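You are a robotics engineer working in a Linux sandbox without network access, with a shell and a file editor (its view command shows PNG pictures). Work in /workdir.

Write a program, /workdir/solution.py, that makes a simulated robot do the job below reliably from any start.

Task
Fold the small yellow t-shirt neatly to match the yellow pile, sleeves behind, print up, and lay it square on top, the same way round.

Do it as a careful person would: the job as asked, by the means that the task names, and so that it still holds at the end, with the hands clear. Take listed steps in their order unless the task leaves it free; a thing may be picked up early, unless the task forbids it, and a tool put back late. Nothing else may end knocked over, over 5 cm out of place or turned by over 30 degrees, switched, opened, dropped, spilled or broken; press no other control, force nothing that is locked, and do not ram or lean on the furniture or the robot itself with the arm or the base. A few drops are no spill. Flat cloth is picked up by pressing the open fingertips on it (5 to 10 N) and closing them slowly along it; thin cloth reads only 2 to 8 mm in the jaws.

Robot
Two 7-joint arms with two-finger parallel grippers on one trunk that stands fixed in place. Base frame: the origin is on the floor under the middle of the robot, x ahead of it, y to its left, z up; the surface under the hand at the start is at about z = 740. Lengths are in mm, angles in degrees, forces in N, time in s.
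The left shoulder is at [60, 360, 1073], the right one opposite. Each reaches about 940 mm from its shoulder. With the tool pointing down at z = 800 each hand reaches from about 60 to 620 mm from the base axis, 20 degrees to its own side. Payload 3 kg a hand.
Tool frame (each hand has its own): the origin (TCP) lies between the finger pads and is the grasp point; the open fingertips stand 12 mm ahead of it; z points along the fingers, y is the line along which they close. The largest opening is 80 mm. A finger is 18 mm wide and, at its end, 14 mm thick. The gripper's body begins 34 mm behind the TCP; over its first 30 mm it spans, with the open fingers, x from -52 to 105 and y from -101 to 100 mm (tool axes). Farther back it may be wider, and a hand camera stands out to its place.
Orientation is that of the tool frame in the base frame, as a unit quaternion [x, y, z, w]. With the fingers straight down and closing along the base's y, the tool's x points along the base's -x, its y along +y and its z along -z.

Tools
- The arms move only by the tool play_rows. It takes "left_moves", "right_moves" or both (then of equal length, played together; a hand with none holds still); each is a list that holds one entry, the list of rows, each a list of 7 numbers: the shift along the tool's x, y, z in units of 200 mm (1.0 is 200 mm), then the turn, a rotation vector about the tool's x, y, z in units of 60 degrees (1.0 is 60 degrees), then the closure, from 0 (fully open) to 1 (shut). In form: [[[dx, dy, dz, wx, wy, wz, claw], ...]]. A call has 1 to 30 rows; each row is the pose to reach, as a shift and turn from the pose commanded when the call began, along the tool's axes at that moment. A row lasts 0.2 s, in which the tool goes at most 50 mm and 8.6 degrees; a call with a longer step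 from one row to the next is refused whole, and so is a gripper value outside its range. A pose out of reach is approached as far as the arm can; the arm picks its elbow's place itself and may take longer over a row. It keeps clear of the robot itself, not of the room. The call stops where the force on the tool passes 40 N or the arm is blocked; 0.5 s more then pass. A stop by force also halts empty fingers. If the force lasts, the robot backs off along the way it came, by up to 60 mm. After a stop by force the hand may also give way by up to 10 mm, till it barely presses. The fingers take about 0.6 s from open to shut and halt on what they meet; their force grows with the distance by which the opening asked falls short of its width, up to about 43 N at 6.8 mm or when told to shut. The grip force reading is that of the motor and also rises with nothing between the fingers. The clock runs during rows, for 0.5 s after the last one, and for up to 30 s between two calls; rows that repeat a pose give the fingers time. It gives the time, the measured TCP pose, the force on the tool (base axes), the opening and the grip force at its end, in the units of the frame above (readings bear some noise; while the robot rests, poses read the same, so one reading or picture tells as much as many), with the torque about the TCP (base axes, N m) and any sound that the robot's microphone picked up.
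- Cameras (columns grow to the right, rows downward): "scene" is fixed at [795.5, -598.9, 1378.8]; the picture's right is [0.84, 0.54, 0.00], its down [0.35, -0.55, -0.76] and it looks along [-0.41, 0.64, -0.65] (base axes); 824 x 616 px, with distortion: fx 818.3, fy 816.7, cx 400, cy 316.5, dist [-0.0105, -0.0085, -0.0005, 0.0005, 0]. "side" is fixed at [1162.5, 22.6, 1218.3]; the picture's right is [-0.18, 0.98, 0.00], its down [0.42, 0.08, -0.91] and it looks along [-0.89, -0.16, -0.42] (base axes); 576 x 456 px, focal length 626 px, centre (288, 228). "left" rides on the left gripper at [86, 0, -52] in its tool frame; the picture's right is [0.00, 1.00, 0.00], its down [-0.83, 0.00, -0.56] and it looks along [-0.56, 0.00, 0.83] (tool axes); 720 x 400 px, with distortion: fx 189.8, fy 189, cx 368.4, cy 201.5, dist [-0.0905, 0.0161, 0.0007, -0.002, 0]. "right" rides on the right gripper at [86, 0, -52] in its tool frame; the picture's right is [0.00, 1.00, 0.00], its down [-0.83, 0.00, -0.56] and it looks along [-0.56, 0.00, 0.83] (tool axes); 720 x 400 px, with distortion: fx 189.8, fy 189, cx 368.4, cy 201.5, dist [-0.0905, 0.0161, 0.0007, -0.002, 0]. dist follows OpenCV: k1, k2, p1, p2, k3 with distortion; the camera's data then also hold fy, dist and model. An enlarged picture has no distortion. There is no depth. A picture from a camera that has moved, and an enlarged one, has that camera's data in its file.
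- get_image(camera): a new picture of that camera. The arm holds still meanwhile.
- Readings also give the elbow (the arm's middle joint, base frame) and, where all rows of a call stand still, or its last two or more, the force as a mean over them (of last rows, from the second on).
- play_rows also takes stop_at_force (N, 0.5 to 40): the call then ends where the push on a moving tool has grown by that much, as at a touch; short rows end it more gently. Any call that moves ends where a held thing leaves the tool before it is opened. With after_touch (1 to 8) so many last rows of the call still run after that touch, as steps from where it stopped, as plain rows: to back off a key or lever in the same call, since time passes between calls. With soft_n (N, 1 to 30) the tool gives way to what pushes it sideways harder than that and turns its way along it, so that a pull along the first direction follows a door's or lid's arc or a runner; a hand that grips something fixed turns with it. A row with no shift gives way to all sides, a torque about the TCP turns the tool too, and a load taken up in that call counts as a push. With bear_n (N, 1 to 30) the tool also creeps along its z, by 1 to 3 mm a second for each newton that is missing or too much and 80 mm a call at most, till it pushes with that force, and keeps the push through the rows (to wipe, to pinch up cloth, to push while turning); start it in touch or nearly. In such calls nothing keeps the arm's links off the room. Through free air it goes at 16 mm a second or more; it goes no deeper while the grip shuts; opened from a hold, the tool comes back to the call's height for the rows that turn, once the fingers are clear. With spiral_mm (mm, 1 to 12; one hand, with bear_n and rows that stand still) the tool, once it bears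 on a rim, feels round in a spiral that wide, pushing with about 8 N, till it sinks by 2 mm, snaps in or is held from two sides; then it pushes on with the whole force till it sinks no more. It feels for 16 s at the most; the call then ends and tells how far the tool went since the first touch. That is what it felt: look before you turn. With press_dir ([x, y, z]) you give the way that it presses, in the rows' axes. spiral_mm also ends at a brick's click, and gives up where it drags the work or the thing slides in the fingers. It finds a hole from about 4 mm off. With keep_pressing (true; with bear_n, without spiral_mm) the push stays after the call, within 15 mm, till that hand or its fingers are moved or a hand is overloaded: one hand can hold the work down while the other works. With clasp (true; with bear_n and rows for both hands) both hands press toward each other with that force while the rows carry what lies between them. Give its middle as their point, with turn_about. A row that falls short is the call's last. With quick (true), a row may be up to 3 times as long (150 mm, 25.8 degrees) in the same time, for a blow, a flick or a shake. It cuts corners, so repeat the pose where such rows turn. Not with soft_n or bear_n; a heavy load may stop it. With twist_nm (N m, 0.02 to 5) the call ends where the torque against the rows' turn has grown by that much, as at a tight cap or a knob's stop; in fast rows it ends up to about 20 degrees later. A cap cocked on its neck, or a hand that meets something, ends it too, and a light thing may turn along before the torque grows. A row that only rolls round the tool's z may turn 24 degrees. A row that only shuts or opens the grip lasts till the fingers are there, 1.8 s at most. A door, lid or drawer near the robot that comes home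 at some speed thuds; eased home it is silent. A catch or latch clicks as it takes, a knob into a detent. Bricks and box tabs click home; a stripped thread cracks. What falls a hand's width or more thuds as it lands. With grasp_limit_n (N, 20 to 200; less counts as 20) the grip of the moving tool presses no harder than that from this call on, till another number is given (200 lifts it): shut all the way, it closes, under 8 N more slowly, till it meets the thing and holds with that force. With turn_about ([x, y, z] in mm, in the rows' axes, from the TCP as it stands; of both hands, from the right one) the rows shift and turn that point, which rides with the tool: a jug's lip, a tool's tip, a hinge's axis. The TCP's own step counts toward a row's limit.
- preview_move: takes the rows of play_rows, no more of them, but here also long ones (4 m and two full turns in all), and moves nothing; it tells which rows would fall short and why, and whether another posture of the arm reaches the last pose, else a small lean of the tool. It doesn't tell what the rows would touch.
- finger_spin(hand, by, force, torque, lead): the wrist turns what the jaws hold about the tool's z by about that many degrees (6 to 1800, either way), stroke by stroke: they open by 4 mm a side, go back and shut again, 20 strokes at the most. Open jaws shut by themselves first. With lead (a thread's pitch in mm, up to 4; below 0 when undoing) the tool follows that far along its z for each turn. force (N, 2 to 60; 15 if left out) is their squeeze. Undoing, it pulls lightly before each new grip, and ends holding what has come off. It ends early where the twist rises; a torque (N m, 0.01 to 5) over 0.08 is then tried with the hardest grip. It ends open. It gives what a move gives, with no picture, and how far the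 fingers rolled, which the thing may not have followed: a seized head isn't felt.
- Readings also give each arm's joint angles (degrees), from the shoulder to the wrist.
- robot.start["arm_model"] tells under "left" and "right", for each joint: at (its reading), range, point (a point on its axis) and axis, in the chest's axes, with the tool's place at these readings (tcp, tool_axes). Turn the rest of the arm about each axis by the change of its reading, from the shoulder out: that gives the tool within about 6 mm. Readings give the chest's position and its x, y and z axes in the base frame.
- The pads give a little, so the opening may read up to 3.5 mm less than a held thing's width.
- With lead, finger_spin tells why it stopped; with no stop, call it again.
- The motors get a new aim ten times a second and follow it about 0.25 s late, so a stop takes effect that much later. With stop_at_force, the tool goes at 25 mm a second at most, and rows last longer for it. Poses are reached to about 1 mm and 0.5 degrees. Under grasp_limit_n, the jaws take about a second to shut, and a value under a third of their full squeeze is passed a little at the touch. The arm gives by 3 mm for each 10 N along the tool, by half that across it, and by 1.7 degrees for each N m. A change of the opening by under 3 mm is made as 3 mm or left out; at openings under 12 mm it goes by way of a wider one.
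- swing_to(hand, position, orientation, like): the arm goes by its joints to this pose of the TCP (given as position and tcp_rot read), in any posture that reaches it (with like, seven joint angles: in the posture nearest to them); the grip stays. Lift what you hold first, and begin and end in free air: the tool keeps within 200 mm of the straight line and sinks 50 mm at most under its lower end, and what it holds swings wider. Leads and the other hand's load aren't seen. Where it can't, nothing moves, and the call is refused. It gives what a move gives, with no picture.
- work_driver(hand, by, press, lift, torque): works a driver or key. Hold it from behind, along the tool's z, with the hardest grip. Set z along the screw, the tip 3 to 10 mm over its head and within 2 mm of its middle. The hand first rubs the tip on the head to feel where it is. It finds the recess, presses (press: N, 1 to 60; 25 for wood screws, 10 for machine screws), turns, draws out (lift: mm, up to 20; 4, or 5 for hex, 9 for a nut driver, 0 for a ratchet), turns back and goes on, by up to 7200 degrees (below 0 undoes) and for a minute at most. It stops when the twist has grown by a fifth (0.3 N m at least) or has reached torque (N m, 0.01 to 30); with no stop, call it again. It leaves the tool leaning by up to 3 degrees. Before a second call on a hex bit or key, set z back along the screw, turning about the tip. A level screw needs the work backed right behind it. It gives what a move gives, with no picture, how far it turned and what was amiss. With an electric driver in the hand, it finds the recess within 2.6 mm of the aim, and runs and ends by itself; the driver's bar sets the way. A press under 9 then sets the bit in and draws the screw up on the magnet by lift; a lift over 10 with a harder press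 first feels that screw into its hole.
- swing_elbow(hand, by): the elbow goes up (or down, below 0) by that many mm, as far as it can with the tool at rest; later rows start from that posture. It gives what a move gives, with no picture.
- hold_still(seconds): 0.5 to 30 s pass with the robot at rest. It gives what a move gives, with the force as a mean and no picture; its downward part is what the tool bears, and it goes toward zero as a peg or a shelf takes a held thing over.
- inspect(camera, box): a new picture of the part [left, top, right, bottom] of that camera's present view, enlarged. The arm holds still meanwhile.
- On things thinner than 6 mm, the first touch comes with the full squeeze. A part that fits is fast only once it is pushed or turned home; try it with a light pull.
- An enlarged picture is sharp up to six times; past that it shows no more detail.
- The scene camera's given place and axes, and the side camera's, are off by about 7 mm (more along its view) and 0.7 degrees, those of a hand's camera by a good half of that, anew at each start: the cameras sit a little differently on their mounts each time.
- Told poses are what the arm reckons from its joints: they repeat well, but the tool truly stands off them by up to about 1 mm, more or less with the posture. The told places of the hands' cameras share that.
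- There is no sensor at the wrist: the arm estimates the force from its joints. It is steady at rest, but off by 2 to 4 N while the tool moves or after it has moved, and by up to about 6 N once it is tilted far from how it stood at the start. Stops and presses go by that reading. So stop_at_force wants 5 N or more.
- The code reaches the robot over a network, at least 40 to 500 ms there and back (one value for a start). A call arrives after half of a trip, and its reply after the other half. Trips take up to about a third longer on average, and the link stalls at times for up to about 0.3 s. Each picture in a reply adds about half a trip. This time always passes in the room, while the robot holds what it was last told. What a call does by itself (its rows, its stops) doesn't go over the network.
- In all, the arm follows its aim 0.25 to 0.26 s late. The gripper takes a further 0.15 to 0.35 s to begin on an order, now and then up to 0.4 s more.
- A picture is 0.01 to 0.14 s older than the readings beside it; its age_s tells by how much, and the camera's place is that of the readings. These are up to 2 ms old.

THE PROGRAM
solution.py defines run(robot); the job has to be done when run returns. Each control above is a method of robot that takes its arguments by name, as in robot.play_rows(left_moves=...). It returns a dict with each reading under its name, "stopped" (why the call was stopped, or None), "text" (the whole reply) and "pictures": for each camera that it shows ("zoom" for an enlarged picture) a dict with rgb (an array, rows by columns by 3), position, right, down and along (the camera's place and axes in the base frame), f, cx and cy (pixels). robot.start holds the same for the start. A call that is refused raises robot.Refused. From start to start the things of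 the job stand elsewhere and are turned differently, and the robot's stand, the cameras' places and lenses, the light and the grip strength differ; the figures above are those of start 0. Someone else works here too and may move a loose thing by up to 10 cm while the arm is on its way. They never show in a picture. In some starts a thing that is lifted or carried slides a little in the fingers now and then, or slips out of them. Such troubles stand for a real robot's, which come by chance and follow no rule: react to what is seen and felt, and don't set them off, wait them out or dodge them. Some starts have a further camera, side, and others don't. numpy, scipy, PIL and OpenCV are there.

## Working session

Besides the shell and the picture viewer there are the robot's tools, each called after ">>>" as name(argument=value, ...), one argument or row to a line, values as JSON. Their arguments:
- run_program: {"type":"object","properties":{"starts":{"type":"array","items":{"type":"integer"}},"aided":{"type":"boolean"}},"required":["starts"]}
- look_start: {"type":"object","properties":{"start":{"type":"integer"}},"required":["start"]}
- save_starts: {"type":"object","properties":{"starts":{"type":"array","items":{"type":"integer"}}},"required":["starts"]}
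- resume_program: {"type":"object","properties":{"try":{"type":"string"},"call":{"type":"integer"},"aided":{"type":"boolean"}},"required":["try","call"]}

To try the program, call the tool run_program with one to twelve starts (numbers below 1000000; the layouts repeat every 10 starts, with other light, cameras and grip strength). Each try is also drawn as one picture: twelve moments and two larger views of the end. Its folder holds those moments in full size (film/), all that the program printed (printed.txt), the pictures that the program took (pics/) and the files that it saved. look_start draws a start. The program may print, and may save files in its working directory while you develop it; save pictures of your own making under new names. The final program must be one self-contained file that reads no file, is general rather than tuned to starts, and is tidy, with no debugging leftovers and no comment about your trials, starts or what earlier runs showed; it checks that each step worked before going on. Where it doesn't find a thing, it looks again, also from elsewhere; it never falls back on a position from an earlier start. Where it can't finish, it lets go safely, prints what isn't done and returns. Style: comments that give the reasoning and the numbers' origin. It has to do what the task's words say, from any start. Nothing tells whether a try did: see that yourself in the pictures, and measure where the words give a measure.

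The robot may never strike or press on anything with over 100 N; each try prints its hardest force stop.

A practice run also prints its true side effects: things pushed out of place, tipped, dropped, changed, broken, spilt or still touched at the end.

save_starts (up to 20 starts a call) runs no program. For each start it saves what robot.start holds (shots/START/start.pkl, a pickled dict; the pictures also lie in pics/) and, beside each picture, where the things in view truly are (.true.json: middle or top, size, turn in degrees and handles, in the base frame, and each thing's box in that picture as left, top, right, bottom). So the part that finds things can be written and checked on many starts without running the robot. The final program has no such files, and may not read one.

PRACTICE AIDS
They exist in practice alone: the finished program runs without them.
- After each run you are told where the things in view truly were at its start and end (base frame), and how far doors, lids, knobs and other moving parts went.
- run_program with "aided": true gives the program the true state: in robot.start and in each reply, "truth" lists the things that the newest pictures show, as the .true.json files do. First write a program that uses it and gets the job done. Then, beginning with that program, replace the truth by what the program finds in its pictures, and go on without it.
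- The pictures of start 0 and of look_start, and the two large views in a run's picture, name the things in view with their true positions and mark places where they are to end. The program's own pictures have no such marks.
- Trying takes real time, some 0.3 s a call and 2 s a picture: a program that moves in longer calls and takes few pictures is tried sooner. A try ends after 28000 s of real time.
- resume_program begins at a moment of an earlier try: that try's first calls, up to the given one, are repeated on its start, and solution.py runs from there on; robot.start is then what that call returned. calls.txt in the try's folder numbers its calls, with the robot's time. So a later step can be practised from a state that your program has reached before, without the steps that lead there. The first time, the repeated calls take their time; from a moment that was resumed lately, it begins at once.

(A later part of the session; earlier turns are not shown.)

```bash
cd /workdir; sed -n 420,800p dev/main.py
```

```text
        through the first `loose` stops may bend to give the arms room.
        """
        places = np.array([self.place(hand) for hand in HANDS])
        heights, yaws = np.array([self.pose[hand][1:3].real for hand in HANDS]).T
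        middle, half = places.mean(), (places[0] - places[1]) / 2
        ticks, outward = 20 * np.arange(-7, 8), np.array([1, -1])
        shifts, ways, legs = (ticks[:, None] + 1j * ticks).ravel(), {hand: [] for hand in HANDS}, []
        for k, ((left, right), new_heights, lean, gap, speed) in enumerate(stops):
            ratio = (left - right) / 2 / half
            # Short chords, so that the span hardly changes while the pair turns.
            count = int(max(abs(deg(ratio)) / 20, abs((left + right) / 2 - middle) / 140 if k <= loose else 0)) + 1
            for remaining in range(count, 0, -1):
                middle += ((left + right) / 2 - middle) / remaining
                heights = heights + (new_heights - heights) / remaining
                half, yaws = half * ratio ** (1 / count), yaws + deg(ratio) / count
                places, leans = middle + outward * half, lean - apart * outward * unit(half)
                if k < loose or (k == loose > 0 and remaining > 1):
                    cost = aloft_cost(places[:, None] + shifts, heights, leans) + np.abs(shifts) / 40
                    places = places + shifts[cost.argmin()]
                legs.append(speed)
                for hand, *pose in zip(HANDS, places, heights, yaws, leans):
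                    ways[hand].append(to(*pose, gap))
        self.move(legs, **ways)

    def pinch(self, stances, gap, floor=0, fresh=False):
        """Press the open fingertips on the cloth with about 7 N, shut them and lift a little.

        A stance is (place, yaw, lean).  A floor above the table's is felt for.
        """
        for _ in range(2):
            # The fingertips stand 12 ahead of the TCP and are 18 wide.
            touch = {hand: floor + 1 + 12 * cis(abs(lean)).real + 9 * cis(abs(lean)).imag
                     for hand, (_, _, lean) in stances.items()}
            # The hand that is over the table goes first and so makes room for the other.
            goals = {hand: to(stances[hand][0], 150, *stances[hand][1:], gap) if hand in stances else parked(hand)
                     for hand in sorted(HANDS, key=lambda h: (h in stances, SIDE[h] * self.place(h).imag))
                     if hand not in self.holding}
            ways = self.approach(goals, fresh)
            if floor > LAYER:
                self.move(**ways)
                for hand in stances:
                    self.feel_down(hand, touch[hand])
            else:
                for hand in stances:
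                    ways[hand] += [to(height=touch[hand] + above) for above in (44, 8, 0)]
                # At 12 mm a row an unseen thing under the fingers is met with less than 100 N.
                self.move((48, 48, 40, 12, 8), **ways)
            # The arm gives by 0.3 mm for each N.
            level = {hand: self.height(hand) + np.clip(0.3 * (self.reading[hand + '_wrist_force'][2] - 6), -1.3, 8)
                     for hand in stances}
            try:
                self.move(**{hand: [to(height=level[hand]), to(gap=0)] for hand in stances})
            except Mishap:
                # Cloth that bunches under a fingertip needs more room.
                log('WEDGED')  #D
                self.move((1.5,), **{hand: [to(height=self.height(hand) + 3)] for hand in stances})
            self.move((16,), **{hand: [to(height=level[hand] + 15)] for hand in stances})
            self.holding |= {hand for hand in stances if self.has_cloth(hand)}
            stances = {hand: stance for hand, stance in stances.items() if hand not in self.holding}
            if not stances:
                return
            log('EMPTY', stances)  #D
        raise Mishap('the fingers closed on nothing')

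    def rise(self, hand):
        """Way point that clears the things on the table before the hand travels."""
        return to(height=max(self.height(hand), 150))

    def release(self, hand):
        self.move(**{hand: [to(gap=70), self.rise(hand)]})

    def picture(self, hand, places, height):
        """An enlarged picture of these places; the box comes from the camera's stated lens."""
        away = np.asarray(places) - self.place(hand)
        rays = np.column_stack([away.real, away.imag, np.full(len(away), height - self.height(hand))])
        rays = (rays @ self.axes[hand] - CAMERA_AT) @ CAMERA_AXES.T
        rays = rays[:, :2] / np.maximum(rays[:, 2:], 30)
        r2 = np.minimum((rays ** 2).sum(1, keepdims=True), 6)
        pixels = [368, 201] + 190 * rays * (1 - 0.09 * r2 + 0.016 * r2 ** 2)
        box = [*np.clip(pixels.min(0), 0, [680, 360]), *np.clip(pixels.max(0), 40, [720, 400])]
        reply = self.robot.inspect(camera=hand, box=[int(v) for v in box])
        self.truth = ([t for t in reply.get('truth') or [] if 'small' in t['name']] or [None])[0]  #D
        if self.truth: log('   truth', {k: v for k, v in self.truth.items() if k in ('own_corners', 'neck', 'lies_open', 'top_z')})  #D
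        return reply['pictures']['zoom']


# ---------------------------------------------------------------------------- seeing

# Two places by which to take the shirt, the frame in which it lies there (with v toward the
# first place), and how far its outline is off that of a flat shirt.
Edge = namedtuple('Edge', 'places frame flaw')
def band_length(top, cloth, band): return np.ptp(np.percentile(band.local(top.places[(top.redness > 0.14) & cloth & (np.abs(top.places - band.origin) < 70)]).imag, [1, 99])).round()  #D


class Top:
    """A hand camera's picture laid out on a level plane, as seen from straight above."""

    def __init__(self, picture, middle, half, height=4, mm=1.5):
        self.picture, self.height, self.mm, self.corner = picture, height, mm, middle + half * (1 + 1j)
        ticks = mm * np.arange(int(2 * half / mm))
        self.places = self.corner - ticks[:, None] - 1j * ticks
        self.camera, self.camera_height = complex(*picture['position'][:2]), picture['position'][2] - TABLE
        away = self.places - self.camera
        rays = np.dstack([away.real, away.imag, np.full(away.shape, height - self.camera_height)])
        depth = np.maximum(rays @ picture['along'], 1)
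        x, y = rays @ picture['right'] / depth, rays @ picture['down'] / depth
        r2 = np.minimum(x * x + y * y, 7)
        k1, k2 = (0, 0) if picture.get('dist') is None else picture['dist'][:2]
        scale = 1 + k1 * r2 + k2 * r2 ** 2
        column = picture['cx'] + picture['f'] * x * scale - 0.5
        row = picture['cy'] + picture.get('fy', picture['f']) * y * scale - 0.5
        rows, columns = picture['rgb'].shape[:2]
        own_hand = (y > 0.58) | ((y > 0.2) & (np.abs(x) > 0.25) & (np.abs(x) < 0.45 + 1.3 * (y - 0.2)))
        self.seen = (r2 < 6) & ~own_hand & (column > 0) & (column < columns - 1) & (row > 0) & (row < rows - 1)
        rgb = cv2.remap(picture['rgb'], column.astype(np.float32), row.astype(np.float32), cv2.INTER_LINEAR)
        self.draw = rgb.copy()  #D
        self.rgb = cv2.GaussianBlur(rgb.astype(np.float32), (0, 0), 0.8)
        # Colours as shares of the brightness, which shade leaves alone.  The shirt's yellow
        # reads about 0.28 and wood 0.13; in redness the shirt reads 0.06 and its red line 0.24.
        r, g, b = np.moveaxis(self.rgb / (self.rgb.sum(2, keepdims=True) + 20), 2, 0)
        self.redness = (r - g) * (g > b)
        self.yellow = (np.minimum(r, g) - b > 0.19) | (self.redness > 0.2)

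    def index(self, places):
        offset = (self.corner - np.asarray(places)) / self.mm
        return np.array([offset.real, offset.imag])

    def read(self, field, places):
        places = np.asarray(places)
        return ndimage.map_coordinates(np.asarray(field, np.float32), self.index(places.ravel()),
                                       order=1, mode='nearest').reshape(places.shape)

    def outside(self, mask):
        """Distance from a region, below zero within it."""
        return self.mm * (ndimage.distance_transform_edt(~mask) - ndimage.distance_transform_edt(mask))

    def filled(self, corners):
        mask = np.zeros(self.places.shape, np.uint8)
        return cv2.fillPoly(mask, [self.index(corners)[::-1].T.round().astype(np.int32)], 1) > 0

    def blobs(self, mask, least):
        """The connected parts of a region that are larger than `least` mm2, largest first."""
        labels, _ = ndimage.label(mask)
        areas = np.bincount(labels.ravel())[1:] * self.mm ** 2
        return [labels == k + 1 for k in np.argsort(-areas) if areas[k] > least]

    def cloth(self, without=False):
        """The largest piece of yellow cloth with its print, or None."""
        blobs = self.blobs(ndimage.binary_opening(self.yellow & ~np.asarray(without)), 5000)
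        return ndimage.binary_fill_holes(blobs[0]) if blobs else None

    def bands(self, cloth):
        """The print's red lines, each as a frame whose v runs along the lettering."""
        frames, red = [], (self.redness > 0.14) & cloth
        for blob in self.blobs(ndimage.binary_closing(red, iterations=int(6 / self.mm) + 1), 700):
            spots = self.places[blob]
            spread = ((spots - spots.mean()) ** 2).mean()
            frames.append(Frame(spots.mean(), 1j * unit(np.sqrt(spread))))
        return frames

    def outline(self, cloth):
        """The points round a region's rim, and which of them lie on its convex hull."""
        contour = max(cv2.findContours(cloth.astype(np.uint8), cv2.RETR_EXTERNAL, cv2.CHAIN_APPROX_NONE)[0], key=len)
        return self.places[contour[:, 0, 1], contour[:, 0, 0]], np.sort(cv2.convexHull(contour, returnPoints=False)[:, 0])

    def necks(self, cloth):
        """The stretches of the rim that are shaped like the collar between both shoulders."""
        (rim, _), found = self.outline(cloth), []
        model, reach = along_outline(FLAT, 6), int(45 / self.mm)
        model = model[model.real < 17]
        inward = unit(np.roll(rim, -reach) - np.roll(rim, reach)) * 1j
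        inward *= np.sign(np.median(self.read(cloth, rim + 9 * inward)) - 0.5)
        rough = self.read(np.abs(self.outside(cloth)), rim[:, None] + inward[:, None] * model).mean(1)
        for k in np.flatnonzero((rough < 8) & (rough == ndimage.minimum_filter1d(rough, reach, mode='wrap'))):
            frame, misses = self.fit(cloth, model, Frame(rim[k], inward[k]))
            shoulders = np.array([rim[np.abs(rim - frame(z)).argmin()] for z in pair(22 + 122j)])
            # The shoulders bend easily; it is the collar's two points that tell a neck.
            bend = np.polyval(np.polyfit(model.imag, misses, 3), model.imag)
            found.append(Edge(shoulders, frame, np.std(misses - bend) + 0.2 * np.std(bend)))
        return found

    def hems(self, cloth):
        """The straight edges between two corners that have the shirt's body behind them."""
        (rim, hull), found = self.outline(cloth), []
        model, reach = along_outline(FLAT, 10), int(45 / self.mm)
        bend = np.abs(deg((np.roll(rim, -reach) - rim) / (rim - np.roll(rim, reach) + 1e-9)))
        corners = rim[[k for k in np.flatnonzero((bend > 50) & (bend == ndimage.maximum_filter1d(bend, 2 * reach, mode='wrap')))
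                       if np.abs(rim[hull] - rim[k]).min() < 10]]
        for ends in zip(corners, np.roll(corners, -1)):
            if abs(abs(ends[1] - ends[0]) - 2 * HEM_CORNER.imag) < 45:
                axis = 1j * unit(ends[1] - ends[0])
                axis *= np.sign(dot(axis, np.mean(ends) - self.places[cloth].mean()))
                frame, misses = self.fit(cloth, model[model.real > 280], Frame(np.mean(ends) - HEM_CORNER.real * axis, axis))
                log('   hem', np.round(ends), 'flaw', np.abs(misses).mean())  #D
                found.append(Edge(np.array(sorted(ends, key=lambda end: -frame.local(end).imag)), frame, np.abs(misses).mean()))
        return found

    def print_up(self, frame, cloth):
        """Whether some of the print shows where it belongs in this frame."""
        letters = self.filled(frame(mirrored([70 + 55j, 185 + 55j]))) & cloth & (~self.yellow | (self.redness > 0.14))
        return letters.sum() * self.mm ** 2 > 400

    def creases(self, cloth, to_pile):
        """Where a shirt that lies print up is to be pinched for either lengthwise fold.

        Only the neck, the hem and the side by that fold have to lie flat; flaws are 1 at their limits.
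        What lies on the pile can't be made out, which is all right for anything but the fold's two ends.
        """
        found, outside, points = [], self.outside(cloth), along_outline(FLAT, 8)
        neck, hem = (points.real < 22) & (points.imag > -60), (points.real > 400) & (points.imag > 0) & (points.imag < 120)
        seam = (points.real > 195) & (points.real < 370) & (points.imag > 0)
        for band, sign in product(self.bands(cloth | (to_pile < 25))[:2], (1, -1)):
            axis = band.axis * np.sign(dot(band.axis, self.places[cloth].mean() - band.origin))
            frame = Frame(band.origin - BAND * axis, axis, sign)
            for _ in range(2):
                shown = self.read(to_pile, frame(points)) > 10
                frame, _ = self.fit(cloth, points[shown & (neck | hem | seam)], frame)
            if shown[(neck | hem) & (points.imag > 40)].mean() < 0.8:
                continue
            misses, level = self.read(outside, frame(points)), self.read(to_pile, band(pair(50j))).min() > 0
            shift, slant = level * (frame.local(band.origin) - BAND), deg((band.axis / frame.axis) ** 2) / 2
            flaws = (np.abs(misses[neck & shown]).mean() / 7, np.abs(misses * shown)[seam].max() / 20,
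                     np.abs(misses * shown)[hem].max() / 18, abs(shift.real) / 18, abs(shift.imag) / 14,
                     abs(slant) / (10 if level else 25), abs(frame(BAND) - band.origin) / 50)
            # The fold at the neck goes by the print as well, and the fingers must stay on the hem.
            places = CREASES + [0.5j * shift.imag, -np.median(misses[hem & shown])]
            log('CREASE', sign, 'shift', shift, 'flaws', np.array(flaws), 'band', band_length(self, cloth | (to_pile < 25), band), 'level', level); self.poly(frame(points[neck | hem | seam]), (255, 0, 255) if sign > 0 else (0, 255, 255)); [self.mark(z, (255, 0, 255) if sign > 0 else (0, 255, 255)) for z in frame(places)]; self.text('%.1f' % max(flaws), sign > 0)  #D
            if self.read(outside, frame(places)).max() < -10:
                found.append(Edge(frame(places), frame, max(flaws)))
        return found

    def fit(self, mask, points, guess):
        """Lay points of an outline on a region's rim; gives their frame and how far outside each is."""
        outside = self.outside(mask).astype(np.float32)

        def frame(q):
            return Frame(complex(q[0], q[1]), cis(q[2]), guess.sign)

        def misses(q):
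            return self.read(outside, frame(q)(points))

        def slopes(q):
            return np.column_stack([misses(q + step / 2) - misses(q - step / 2) for step in np.eye(3)])

        best = least_squares(misses, [guess.origin.real, guess.origin.imag, deg(guess.axis)], slopes,
                             loss='soft_l1', f_scale=4, x_scale=[4, 4, 1], max_nfev=30)
        return frame(best.x), best.fun
    def px(self, p): return tuple(int(round(v)) for v in self.index(p)[::-1])  #D
    def mark(self, p, col=(255, 0, 255), r=3): cv2.circle(self.draw, self.px(p), r, col, -1)  #D
    def poly(self, P, col=(255, 0, 255)): [cv2.line(self.draw, self.px(a), self.px(b), col, 1) for a, b in zip(P, np.roll(P, -1))]  #D
    def text(self, s, k=0): cv2.putText(self.draw, s, (4, len(self.draw) - 8 - 18 * k), 0, .55, (255, 255, 255), 2)  #D


def tip(spots, score):
    """The outermost of a cloth's spots by some score, and the direction from it into the cloth."""
    end = spots[np.argmax(score)]
    return end, unit(spots[np.abs(spots - end) < 45].mean() - end)


def edges(local, u):
    """Where a cloth, given by its spots in a frame, ends to both sides at one u."""
    across = local.imag[np.abs(local.real - u) < 8]
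    if len(across) < 20:
        raise Mishap('the shirt is not where it was laid')
    return np.percentile(across, [0.5, 99.5])


# A folded shirt in one view: by how many mm its outline is off, and where its red line shows.
Sighting = namedtuple('Sighting', 'miss frame band top')


def folded_shirt(top):
    """Find a folded shirt by its red line and its outline."""
    cloth, found = ndimage.binary_fill_holes(top.yellow), [Sighting(np.inf, None, None, top)]
    for band in top.bands(cloth):
        # The print lies toward the fold, which tells the collar's end from the other.
        for axis in (band.axis, -band.axis):
            frame, misses = top.fit(cloth, along_outline(FOLDED, 8), Frame(band.origin - PILE_BAND * axis, axis))
            found.append(Sighting(np.abs(misses).mean() + 0.2 * abs(frame(PILE_BAND) - band.origin), frame, band.origin, top))
    return min(found, key=lambda sighting: sighting.miss)


def pile_height(sightings):
    """The whole number of layers at which views from several places agree on where the red line is."""
    def spread(height):
        return np.std([band + (top.camera - band) * (height - top.height) / (top.camera_height - top.height)
                       for _, _, band, top in sightings])
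    return min(LAYER * np.arange(2, 7), key=spread)


# ---------------------------------------------------------------------------- planning

def laying(half, depth, cut=0, short=0):
    """Stops by which two hands lay down what hangs `depth` below them, sinking as fast as they travel.

    They end at 200 + half and 200 - half, having come along v.  Beginning late by `cut` crumples
    that much of the far end, and ending early by `short` that much of the near end.
    """
    grips, way = 200 + np.array([half, -half]), depth + 30 - cut
    stops = [Stop(grips - 1j * way, np.full(2, depth + 60), speed=48)]
    for remaining, height, speed in ((way, min(depth + 10, way), 25), (max(70, short), max(65, short), 34),
                                     (short, min(65, 28 + short / 2), 25)):
        lean = -1j * np.interp(remaining, [0, 140], [20, 0])
        stops.append(Stop(grips - 1j * remaining, np.full(2, height), lean, 0, speed))
    return stops


def draping(widths):
    """Stops that lay a shirt on its print by one crease and go back over it, which leaves a strip.

    On the way out the free side is drawn straight, and that fixes where it lies.  On the way back
    the hands keep just slack enough not to drag it, and the new crease rolls along at half their
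    speed.  They come down early, so that the flap under them is trailed flat and doesn't buckle.
    """
    out = [Stop(CREASES + 1j * v, np.full(2, height), speed=speed)
           for v, height, speed in ((-335, 390, 45), (-285, 300, 30), (-60, 140, 30), (-165, 155, 30))]
    # A crease ends twice the width from where it would lie flat, and 20 beyond the fingers.
    return out + [Stop(CREASES + 1j * (20 + v - 2 * widths), np.full(2, height), 1j * lean)
                  for v, height, lean in ((95, 80, 14), (50, 48, 20), (0, 36, 20))]


def leaving(stop):
    """Stops that let go and slip the lower fingers out from under the cloth's end."""
    beyond = stop.places - 30 * unit(stop.lean)
    return [stop._replace(gap=44), Stop(beyond, stop.heights + 4, stop.lean, 44), Stop(beyond, np.full(2, 150), 0, 44, 48)]


def wall(excess, scale):
    """A cost that is 1 at a limit and grows e-fold with each `scale` past it."""
    return np.exp(np.minimum(excess / scale, 40))


def carry_cost(hand, place, height):
    # The reach with as much lean as the height allows, less 20 mm.
    radius, limit = np.abs(place - SHOULDER[hand]), np.interp(height, [15, 100, 330, 560], [810, 855, 900, 860])
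    # A leaning hand must keep off the feet of both arms.
    return wall(radius - limit, 12) + wall(325 - radius, 12) + wall(245 - np.abs(place - SHOULDER[OTHER[hand]]), 12)


def clash_cost(places, heights=(15, 15), leans=(0, 0)):
    """The arms want 25 mm between them, and seen from above they must not cross."""
    room = clearance(*zip(places, heights, leans))
    cost = wall(25 - room, 11) + 0.3 * wall(25 - room, 80)
    for hand, own, other in zip(HANDS, places, places[::-1]):
        local = (own - other) * np.conj(unit(other - SHOULDER[OTHER[hand]]))
        cost += wall(np.minimum(-local.real - 60, 60 - SIDE[hand] * local.imag), 15)
    return cost


def aloft_cost(places, heights, leans=(0, 0)):
    return sum(map(carry_cost, HANDS, places, heights)) + clash_cost(places, heights, leans)


# Where and how two hands lay the shirt down; the mark lets a plan that failed be known again.
Plan = namedtuple('Plan', 'cost hand frame stops mark')


class Room:
    """A map of the table and of what stands on it, and what it costs to use its places."""

    def __init__(self, tops, pile, height, earlier=None):
        self.map, self.last_plan, self.failed_plans = tops[0], None, earlier.failed_plans if earlier else []
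        bare, seen = [self.bare_table(top, pile) for top in tops], np.sum([top.seen for top in tops], axis=0)
        # What lies off the table's plane shifts from picture to picture, so most must agree.
        agreed = np.sum([b | top.yellow & top.seen for b, top in zip(bare, tops)], axis=0) > 0.7 * seen
        bare, shirt = np.any(bare, axis=0), np.any([top.yellow for top in tops], axis=0)
        surface = self.map.blobs(ndimage.binary_opening(agreed, iterations=3), 0)[0]
        # A shirt that lies spread out can hide a whole end of the table, which doesn't move.
        spots = np.concatenate([self.map.places[surface], pile(FOLDED), earlier.corners if earlier else []])
        self.corners = convex_hull(spots)
        table = self.map.filled(self.corners)
        # A thing is what no picture shows as bare table, save the shirts and their shadows.
        things = table & (seen > 0) & ~bare
        things = ndimage.binary_opening(things & (self.map.outside(shirt) > 25), iterations=2)
        self.to_edge, self.to_things = -self.map.outside(table), self.map.outside(things)
        self.pile_height = height
        self.put_pile(pile)

    @staticmethod
    def bare_table(top, pile):
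        """What has the colour that prevails round the pile, at 0.55 to 1.35 times its brightness."""
```

```bash
cd /workdir; sed -n 800,1130p dev/main.py
```

```text
        """What has the colour that prevails round the pile, at 0.55 to 1.35 times its brightness."""
        colour = np.median(top.rgb[top.seen & ~top.yellow & (np.abs(top.places - pile(-100 - 200j)) < 260)], axis=0)
        ratio = np.log((top.rgb + 5) / (colour + 5))
        return top.seen & (np.ptp(ratio, axis=2) < 0.09) & (ratio.mean(2) > -0.6) & (ratio.mean(2) < 0.3)

    def put_pile(self, pile):
        self.pile = pile
        self.to_pile = to_pile = self.map.outside(self.map.filled(pile(FOLDED * 1.09)))
        # Cloth may at need hang over the edge or touch the pile, but must keep off other things.
        self.for_cloth = [np.logaddexp(0, depth) for depth in
                          ((5 - self.to_edge) / 12, (15 - to_pile) / 10, (20 - self.to_things) / 12)]
        # Fingers reach 45 from the TCP; the hand's body clears the pile, but not taller things.
        self.for_hand = (wall(35 - self.to_edge, 15) + wall(50 - to_pile, 12) + 0.5 / (1 + wall(to_pile - 100, 15))
                         + wall(85 - self.to_things, 18))

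    def cloth_cost(self, frame, outline, care=1):
        """For a piece of cloth lying in a frame; `care` weighs its lying on the pile."""
        points = along_outline(outline, 90)
        places = np.array([frame(z) for z in np.append(points, (points[::3] + points.mean()) / 2)])
        overhang, on_pile, on_things = (self.map.read(field, places) for field in self.for_cloth)
        overlap = care * on_pile + 2.5 * on_things
        return 4 * overhang.mean(0) + 4 * overlap.mean(0) + 0.5 * overlap.max(0)

    def low_cost(self, place):
        return self.map.read(self.for_hand, place)

    def off_pile(self, place):
        """The place, shifted by up to 30 so that open fingers come down beside the pile."""
        slope = sum(step * self.map.read(self.to_pile, place + step) for step in (8, 8j, -8, -8j))
        return place + unit(slope) * np.clip(45 - self.map.read(self.to_pile, place), 0, 30)

    def pile_cost(self, place, yaw, lean):
        """For the fingers or the rim of the hand's body, 47 above their tips, coming down on the pile."""
        total, tilt = 0, cis(np.abs(lean))
        for offset, rise in [(z, 0) for z in (42j, -42j)] + [(z, 47) for z in (100j, -100j, 30 + 90j, 30 - 90j, 52, -105)]:
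            offset = offset * cis(yaw)
            height = rise and rise * tilt.real + dot(offset, unit(lean)) * tilt.imag
            total += (np.clip(1 - self.map.read(self.to_pile, place + offset) / 12, 0, 2)
                      * np.clip((self.pile_height + 2 - height) / 5, 0, 1))
        return total

    def pinch_cost(self, hand, place, closing=None):
        """A hand can lean out to reach 70 farther, but only about the line along which it closes."""
        away = place - SHOULDER[hand]
        share = 0.7 if closing is None else np.abs((unit(away) / closing).imag)
        return wall(np.abs(away) - 770 - 65 * share, 12) + wall(345 - np.abs(away), 12) + self.low_cost(place)

    def pair_cost(self, places, closing=None):
        return sum(self.pinch_cost(hand, place, closing) for hand, place in zip(HANDS, places)) + clash_cost(places)

    def waist_leans(self, places):
        """Two hands close together lean apart with their cameras outward, 105 from the fingers.

        A camera is 50 above the fingertips, so that over the pile its hand has to stand upright.
        """
        upright, leans = np.degrees((47 - self.pile_height) / 105), []
        for hand, place in zip(HANDS, places):
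            inward = -SIDE[hand] * unit(places[0] - places[1])
            leans.append(inward * np.interp(self.map.read(self.to_pile, place - 105 * inward), [15, 45], [upright, APART]))
        return leans

    def waist_cost(self, places):
        leans = self.waist_leans(places)
        return clash_cost(places, leans=leans) + sum(
            wall(overstretch(hand, place, 15, lean) + 8, 12) + self.low_cost(place) for hand, place, lean in zip(HANDS, places, leans))

    def way_cost(self, frame, hand, stops):
        """For stops given in a frame, with this hand's place first."""
        total, order = 0, slice(None, None, SIDE[hand])
        for stop in stops:
            places, heights = [frame(z) for z in stop.places[order]], stop.heights[order]
            total += aloft_cost(places, heights, [frame.way(lean) for lean in np.full(2, stop.lean)[order]])
            total += sum(self.low_cost(place) for place, height in zip(places, heights) if height < 70)
        return total

    def cheapest(self, kind, cost):
        """The place and direction with the least cost: a coarse search, then a fine one round it.

        Plans like one that has ended in a mishap cost more, so that it isn't simply repeated.
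        """
        grid = self.map.places[::6, ::6][self.to_edge[::6, ::6] > -60]
        places, directions = grid[np.abs(grid - 60) < 950], cis(np.arange(0, 360, 12))
        for _ in range(2):
            places, directions = (a.ravel() for a in np.meshgrid(places, directions))
            costs = cost(places, directions) + sum(
                1.5 * np.exp(-np.abs(places - place) / 100 - 3 * np.abs(directions - direction))
                for failed, place, direction in self.failed_plans if failed == kind)
            place, direction = places[costs.argmin()], directions[costs.argmin()]
            ticks = np.arange(-36, 37, 6)
            places, directions = place + ticks[:, None] + 1j * ticks, direction * cis(np.arange(-12, 13, 2))
        return float(costs.min()), place, direction

    def plan_trail(self, hand, start):
        """Where one hand ends trailing the shirt, and which way, for the other to take its tail."""
        other, order = OTHER[hand], slice(None, None, SIDE[hand])

        def cost(end, way):
            total = carry_cost(hand, end - 480 * way, 520) + carry_cost(hand, end - 240 * way, 270) + carry_cost(hand, end, 90)
            total += np.minimum(self.low_cost(end - 30 * way), 2) + 0.001 * np.abs(end - 480 * way - start)
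            total += self.cloth_cost(Frame(end, -way), mirrored([80 + 50j, 460 + 50j]))
            total += np.minimum(*[self.pinch_cost(h, end - 230 * way) for h in HANDS]) / 2
            for tail in (end - 370 * way, end - 440 * way):
                total += self.pinch_cost(other, tail) / 2
            return total + clash_cost((end, end - 370 * way)[order], (90, 150)[order])
        total, *plan = self.cheapest(hand, cost)
        self.last_plan = (hand, *plan)
        log('trail', hand, total, plan[0], deg(plan[1]))  #D
        return plan

    def plan(self, name, hand, sign, cost, stops):
        """The plan with the frame of the least cost; the search turns it about the shirt's middle."""
        kind = name, hand, sign
        total, place, axis = self.cheapest(kind, lambda place, axis: cost(Frame(place - 200 * axis, axis, sign)))
        return Plan(total, hand, Frame(place - 200 * axis, axis, sign), stops, (kind, place, axis))

    def plan_lay(self, name, hand, signs, half, shape, care, sequel, savings):
        """Where to lay down a shape that hangs from 200 + half, in this hand, and 200 - half.

        `sequel` gives the cost of what comes next from the frame in which it will lie.  Where the
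        arms can't reach far enough, one of the savings (cut, short) shortens their way.
        """
        depth, plans = -shape.imag.min(), []
        for cut, short in savings:
            penalty, stops = cut / 30 + short / 40, laying(half, depth, cut, short)
            if plans and min(plan.cost for plan in plans) < penalty + 2:
                break

            def cost(frame):
                return (penalty + self.cloth_cost(frame, clipped(shape, cut - depth, 30 - short), care)
                        + self.way_cost(frame, hand, [stops[0], stops[-1]]) + sequel(frame))
            plans += [self.plan(name, hand, sign, cost, stops) for sign in signs]
        log('  plans', name, hand, signs, [round(p.cost, 1) for p in plans])  #D
        return min(plans, key=lambda plan: plan.cost)

    def taking_cost(self, frame, hand, places, closing=None):
        """For pinching two places of a frame, the first of them with this hand."""
        return self.pair_cost([frame(z) for z in places[::SIDE[hand]]], closing)

    def plan_ends(self, length):
        """Where to lay a shirt that hangs from its longest stretch.

        Its shoulders will lie aslant, one way or the other, or else its hem will lie at the far
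        end.  To miss one of these costs no more than a new try.
        """
        def sequel(frame):
            return sum(np.minimum(np.minimum(*[self.taking_cost(frame, hand, places) for hand in HANDS]), 3 * FEASIBLE) / 2
                       for places in 200 + np.array([[180 - 110j, -255j], [-180 - 110j, -255j], [135 - 295j, -135 - 295j]]))
        half = 0.48 * min(length, 460)
        shape = 200 + np.array([-half, half, 145 - 310j, -145 - 310j])
        return self.plan_lay('ends', 'left', [1, -1], half, shape, 1, sequel, [(0, 0), (70, 0)])

    def going_on_by_hem(self, shirt, print_up):
        """The cost of taking a shirt that lies in this frame by its hem, and how much dearer than
        elsewhere it then is to lay it print up.
        """
        extra = {hand: self.plan_flat('hem', hand, not print_up).cost for hand in HANDS}
        return np.minimum(*[self.taking_cost(shirt, hand, pair(HEM_CORNER - 14 - 14j)) + extra[hand] - min(extra.values())
                            for hand in HANDS]) + 1.5 * (not print_up)

    def going_on_by_crease(self, shirt):
        """Likewise for taking it by a crease, whose ends have to be seen, and draping it."""
        extra, costs = {(hand, sign): self.plan_drape(hand, -sign).cost for hand in HANDS for sign in (1, -1)}, []
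        for sign in (1, -1):
            side = Frame(shirt.origin, shirt.axis, sign)
            ends = sum(self.cloth_cost(side, np.array(end)) for end in ([COLLAR, SHOULDER_SEAM], [402 + 40j, HEM_CORNER]))
            costs += [self.taking_cost(side, hand, CREASES, 1j * side.axis) + ends / 2 + extra[hand, sign] for hand in HANDS]
        return np.min(costs, axis=0) - min(extra.values())

    @lru_cache
    def plan_flat(self, end, hand, turn_over, print_up=True):
        """Where to lay a shirt that hangs from one end, with this hand at +v."""
        way = 1j if end == 'hem' else -1j

        def sequel(frame):
            shirt = Frame(frame(200 - way * GRIPS[end].real), frame.way(way))
            if end == 'neck':
                return self.going_on_by_hem(shirt, print_up) + self.cloth_cost(shirt, mirrored([310 + 140j, HEM_CORNER]))
            return self.going_on_by_crease(shirt)
        # The grip at +v comes to 200 + half at the neck and to 200 - half at the hem.
        return self.plan_lay(end, hand if end == 'neck' else OTHER[hand], [-1 if turn_over else 1], GRIPS[end].imag,
                             200 + way * (FLAT - GRIPS[end].real), 0.4, sequel,
                             [(0, 0), (0, 70), (0, 140)] if end == 'neck' else [(0, 0), (25, 0)])

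    @lru_cache
    def plan_drape(self, hand, sign):
        """Where to drape a shirt into a strip that the hands can then take across its middle."""
        stops, middle = draping(2 * CREASES.imag), -2j * crease_at(WAIST)

        def cost(frame):
            return (self.way_cost(frame, hand, [stops[0], stops[2], stops[-1]])
                    + self.cloth_cost(frame, middle + mirrored([-10 + 90j, 400 + 85j]), 4)
                    + self.waist_cost([frame(WAIST + middle) + side * 62j * frame.axis for side in (-1, 1)]))
        return self.plan('drape', hand, sign, cost, stops)

    def avoid_last_plan(self):
        self.failed_plans += [self.last_plan] * bool(self.last_plan)
        self.plan_flat.cache_clear()
        self.plan_drape.cache_clear()


# ---------------------------------------------------------------------------- the job

class Job:
    def __init__(self, robot):
        self.robot, self.arms = robot, Arms(robot)
        self.room, self.shirt, self.let_go_at, self.pile_covered = None, None, [], False
        # What the shirt was last laid down by, which way its hem should lie since, and how many
        # lays and mishaps there have been since it was opened out.
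        self.laid_by, self.hemward, self.setbacks = None, 0, 0
        # Whether the print may be up though it doesn't show, as when the top is folded over.
        self.unseen_print = [False]

    # -- looking

    def snap(self, hand, target, half, height=4):
        picture = self.arms.picture(hand, target + half * cis(np.arange(0, 360, 30)), height)
        top = Top(picture, target, half + 60, height, 1.5 if half > 200 else 1)
        if self.arms.truth: [top.mark(complex(*c[:2]), col) for c, col in zip(self.arms.truth['own_corners'] + [self.arms.truth['neck']], [(255, 0, 0)] * 2 + [(0, 0, 255)] * 2 + [(0, 255, 0)])]  #D
        return top

    def look(self, target, half, camera_height, height=4, hand=None):
        """Look with the nearer hand, while the other one keeps out of the picture."""
        hand = hand or min(HANDS, key=lambda h: abs(target - SHOULDER[h]))
        self.arms.move(**self.arms.approach({OTHER[hand]: parked(OTHER[hand]), hand: viewing(hand, target, camera_height)}))
        return self.snap(hand, target, half, height)

    def to_pile(self, top):
        """Distance from the part of a view that the pile covers, from its foot to its top."""
        foot = self.room.pile(FOLDED)
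        scale = (top.camera_height - top.height) / (top.camera_height - self.room.pile_height)
        return top.outside(top.filled(convex_hull(np.append(foot, top.camera + scale * (foot - top.camera)))))

    def pile_has_moved(self, top):
        """Whether a good part of its top, beside the print, is no longer yellow cloth."""
        rise = (self.room.pile_height - 5 - top.height) / (top.camera_height - top.height)
        local = self.room.pile.local(top.places + rise * (top.camera - top.places))
        plain = (np.abs(local.real) < PILE_LENGTH / 2 - 15) & (np.abs(local.imag) < PILE_WIDTH / 2 - 12)
        plain &= ((np.abs(local.imag) > 64) | (local.real < -45)) & top.seen
        self._miss = (plain & ~ndimage.binary_fill_holes(top.yellow)).sum() * top.mm ** 2  #D
        return (plain & ~ndimage.binary_fill_holes(top.yellow)).sum() * top.mm ** 2 > 1500

    def shirt_in(self, top):
        # A hand that holds the shirt may hide the pile, and right after a survey there is no news.
        if self.room.last_plan and not self.arms.holding and self.pile_has_moved(top):
            save('moved', top.draw)  #D
            raise Mishap('the pile has been moved')
        # The pile's lower shirts stick out by up to 25, so that near it only what joins the shirt counts.
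        to_pile = self.to_pile(top)
        core = top.cloth(without=to_pile < 25)
        if core is None:
            save('lost', top.draw)  #D
            raise Lost('the shirt is not where it was expected')
        cloth = top.cloth(without=(to_pile < 4) | (top.outside(core) > 22))
        self.shirt = top.places[cloth].mean()
        return cloth

    def find_pile(self, near, height):
        """Look straight down on the pile; its top shirt is widest halfway up its thickness.

        Where the shirt lies on it or against it, the pile is taken to be where it was last seen.
        """
        sighting = folded_shirt(self.look(near, 190, 400, height - LAYER / 2))
        if sighting.frame: log('pile', sighting.frame.origin, deg(sighting.frame.axis), sighting.miss, height); sighting.top.poly(sighting.frame(FOLDED)); save('pile', sighting.top.draw)  #D
        if sighting.miss < 9:
            return sighting.frame
        if not self.room:
            raise Mishap('the pile is not to be seen')
        return self.room.pile

    def survey(self, shift):
        """Map the table from both hands' cameras, and find the pile and the shirt."""
        arms, room, pictures = self.arms, self.room, []
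        for target in (480, 760):
            order = sorted(HANDS, key=lambda hand: SIDE[hand] * arms.place(hand).imag)
            arms.move(**arms.approach({hand: viewing(hand, target + shift + 250j * SIDE[hand], 520) for hand in order}))
            pictures += [self.robot.get_image(camera=hand)['pictures'][hand] for hand in HANDS]
        sightings = [folded_shirt(Top(p, 550, 600, 2 * LAYER, 2.5)) for p in pictures]
        log('survey', np.array([s.miss for s in sightings]))  #D
        sightings = sorted((s for s in sightings if s.miss < 14), key=lambda s: s.miss)
        if sightings:
            height = room.pile_height if room else pile_height(sightings)
            pile = self.find_pile(sightings[0].frame.origin, height)
        elif room:
            pile, height, self.pile_covered = room.pile, room.pile_height, True
        else:
            raise Mishap('the pile is not to be seen')
        self.room = Room([Top(p, 650 + 150j, 850, 0, 5) for p in pictures], pile, height, room)
        m = self.room.map; m.draw[self.room.to_things < 0] = (255, 0, 0); m.draw[abs(self.room.to_edge) < 6] = (0, 255, 0); m.poly(pile(FOLDED)); save('room', m.draw)  #D
        found = []
        for top in (Top(p, 600, 700, 30, 4) for p in pictures):
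            cloth = top.cloth(without=(self.to_pile(top) < 25) | (self.room.map.read(self.room.to_edge, top.places) < -100))
            if cloth is not None:
                found.append(top.places[cloth].mean())
        self.shirt = complex(np.median(np.real(found)), np.median(np.imag(found))) if found else pile.origin

    # -- handling

    def stance(self, hand, place, closing, slack=0, turn=0, lean=0):
        """Yaw and lean for a pinch that closes within `slack` degrees of a direction.

        Both fingertips must touch, so the hand leans about the closing line only: by 18
        degrees with the camera going down, by 35 with it going up.  `turn` is still to come.
        """
        off, flip, pitch = np.meshgrid(np.linspace(-slack, slack, 9), 180 * np.arange(-2, 4), np.arange(-18, 36))
        yaws = deg(closing) - 90 + flip + off
        leans = -pitch * cis(yaws)
        cost = (6 * np.maximum(overstretch(hand, place, 13, leans), 0) + np.abs(leans - lean) + np.abs(off)
                + 0.15 * np.abs(yaws - self.arms.yaw(hand)) + 9 * np.abs(allowed_yaw(hand, place, yaws) - yaws)
                + np.abs(allowed_yaw(hand, place, yaws + turn) - yaws - turn) + 60 * self.room.pile_cost(place, yaws, leans))
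        return place, yaws.flat[cost.argmin()], leans.flat[cost.argmin()]

    def pair_cost(self, hand, places, closing=None):
        return self.room.pair_cost(places[::SIDE[hand]], closing)

    def pinch_pair(self, hand, places, closing, slack=0):
        """Pinch two places, the first of them with this hand."""
        left, right = places[::SIDE[hand]]
        self.arms.pinch({h: self.stance(h, place, closing, slack, deg(1j / (left - right)), -8 * SIDE[h] * unit(left - right))
                         for h, place in zip(HANDS, (left, right))}, 48)

    def follow(self, plan, stops):
        """Lift the shirt, lead the hands through stops in the plan's frame and let go."""
        log('lay', plan.mark[0][0], plan.cost, plan.hand, plan.frame(200), deg(plan.frame.axis), plan.frame.sign, 'start v', plan.stops[0].places[0].imag, 'end', plan.stops[-1].places[0].imag)  #D
        frame, order, way = plan.frame, slice(None, None, SIDE[plan.hand]), []
        for stop in stops + leaving(stops[-1]):
            places = frame(stop.places)
            # Leaning by 20 degrees, a hand's body comes lower than the pile's top.
            share = np.interp(self.room.map.read(self.room.to_pile, places), [100, 130], [0.4, 1])
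            way.append(stop._replace(places=places[order], heights=stop.heights[order], lean=(share * frame.way(stop.lean))[order]))
        held, first = np.array([self.arms.place(hand) for hand in HANDS]), way[0]
        spread = first.places - first.places.mean()
```

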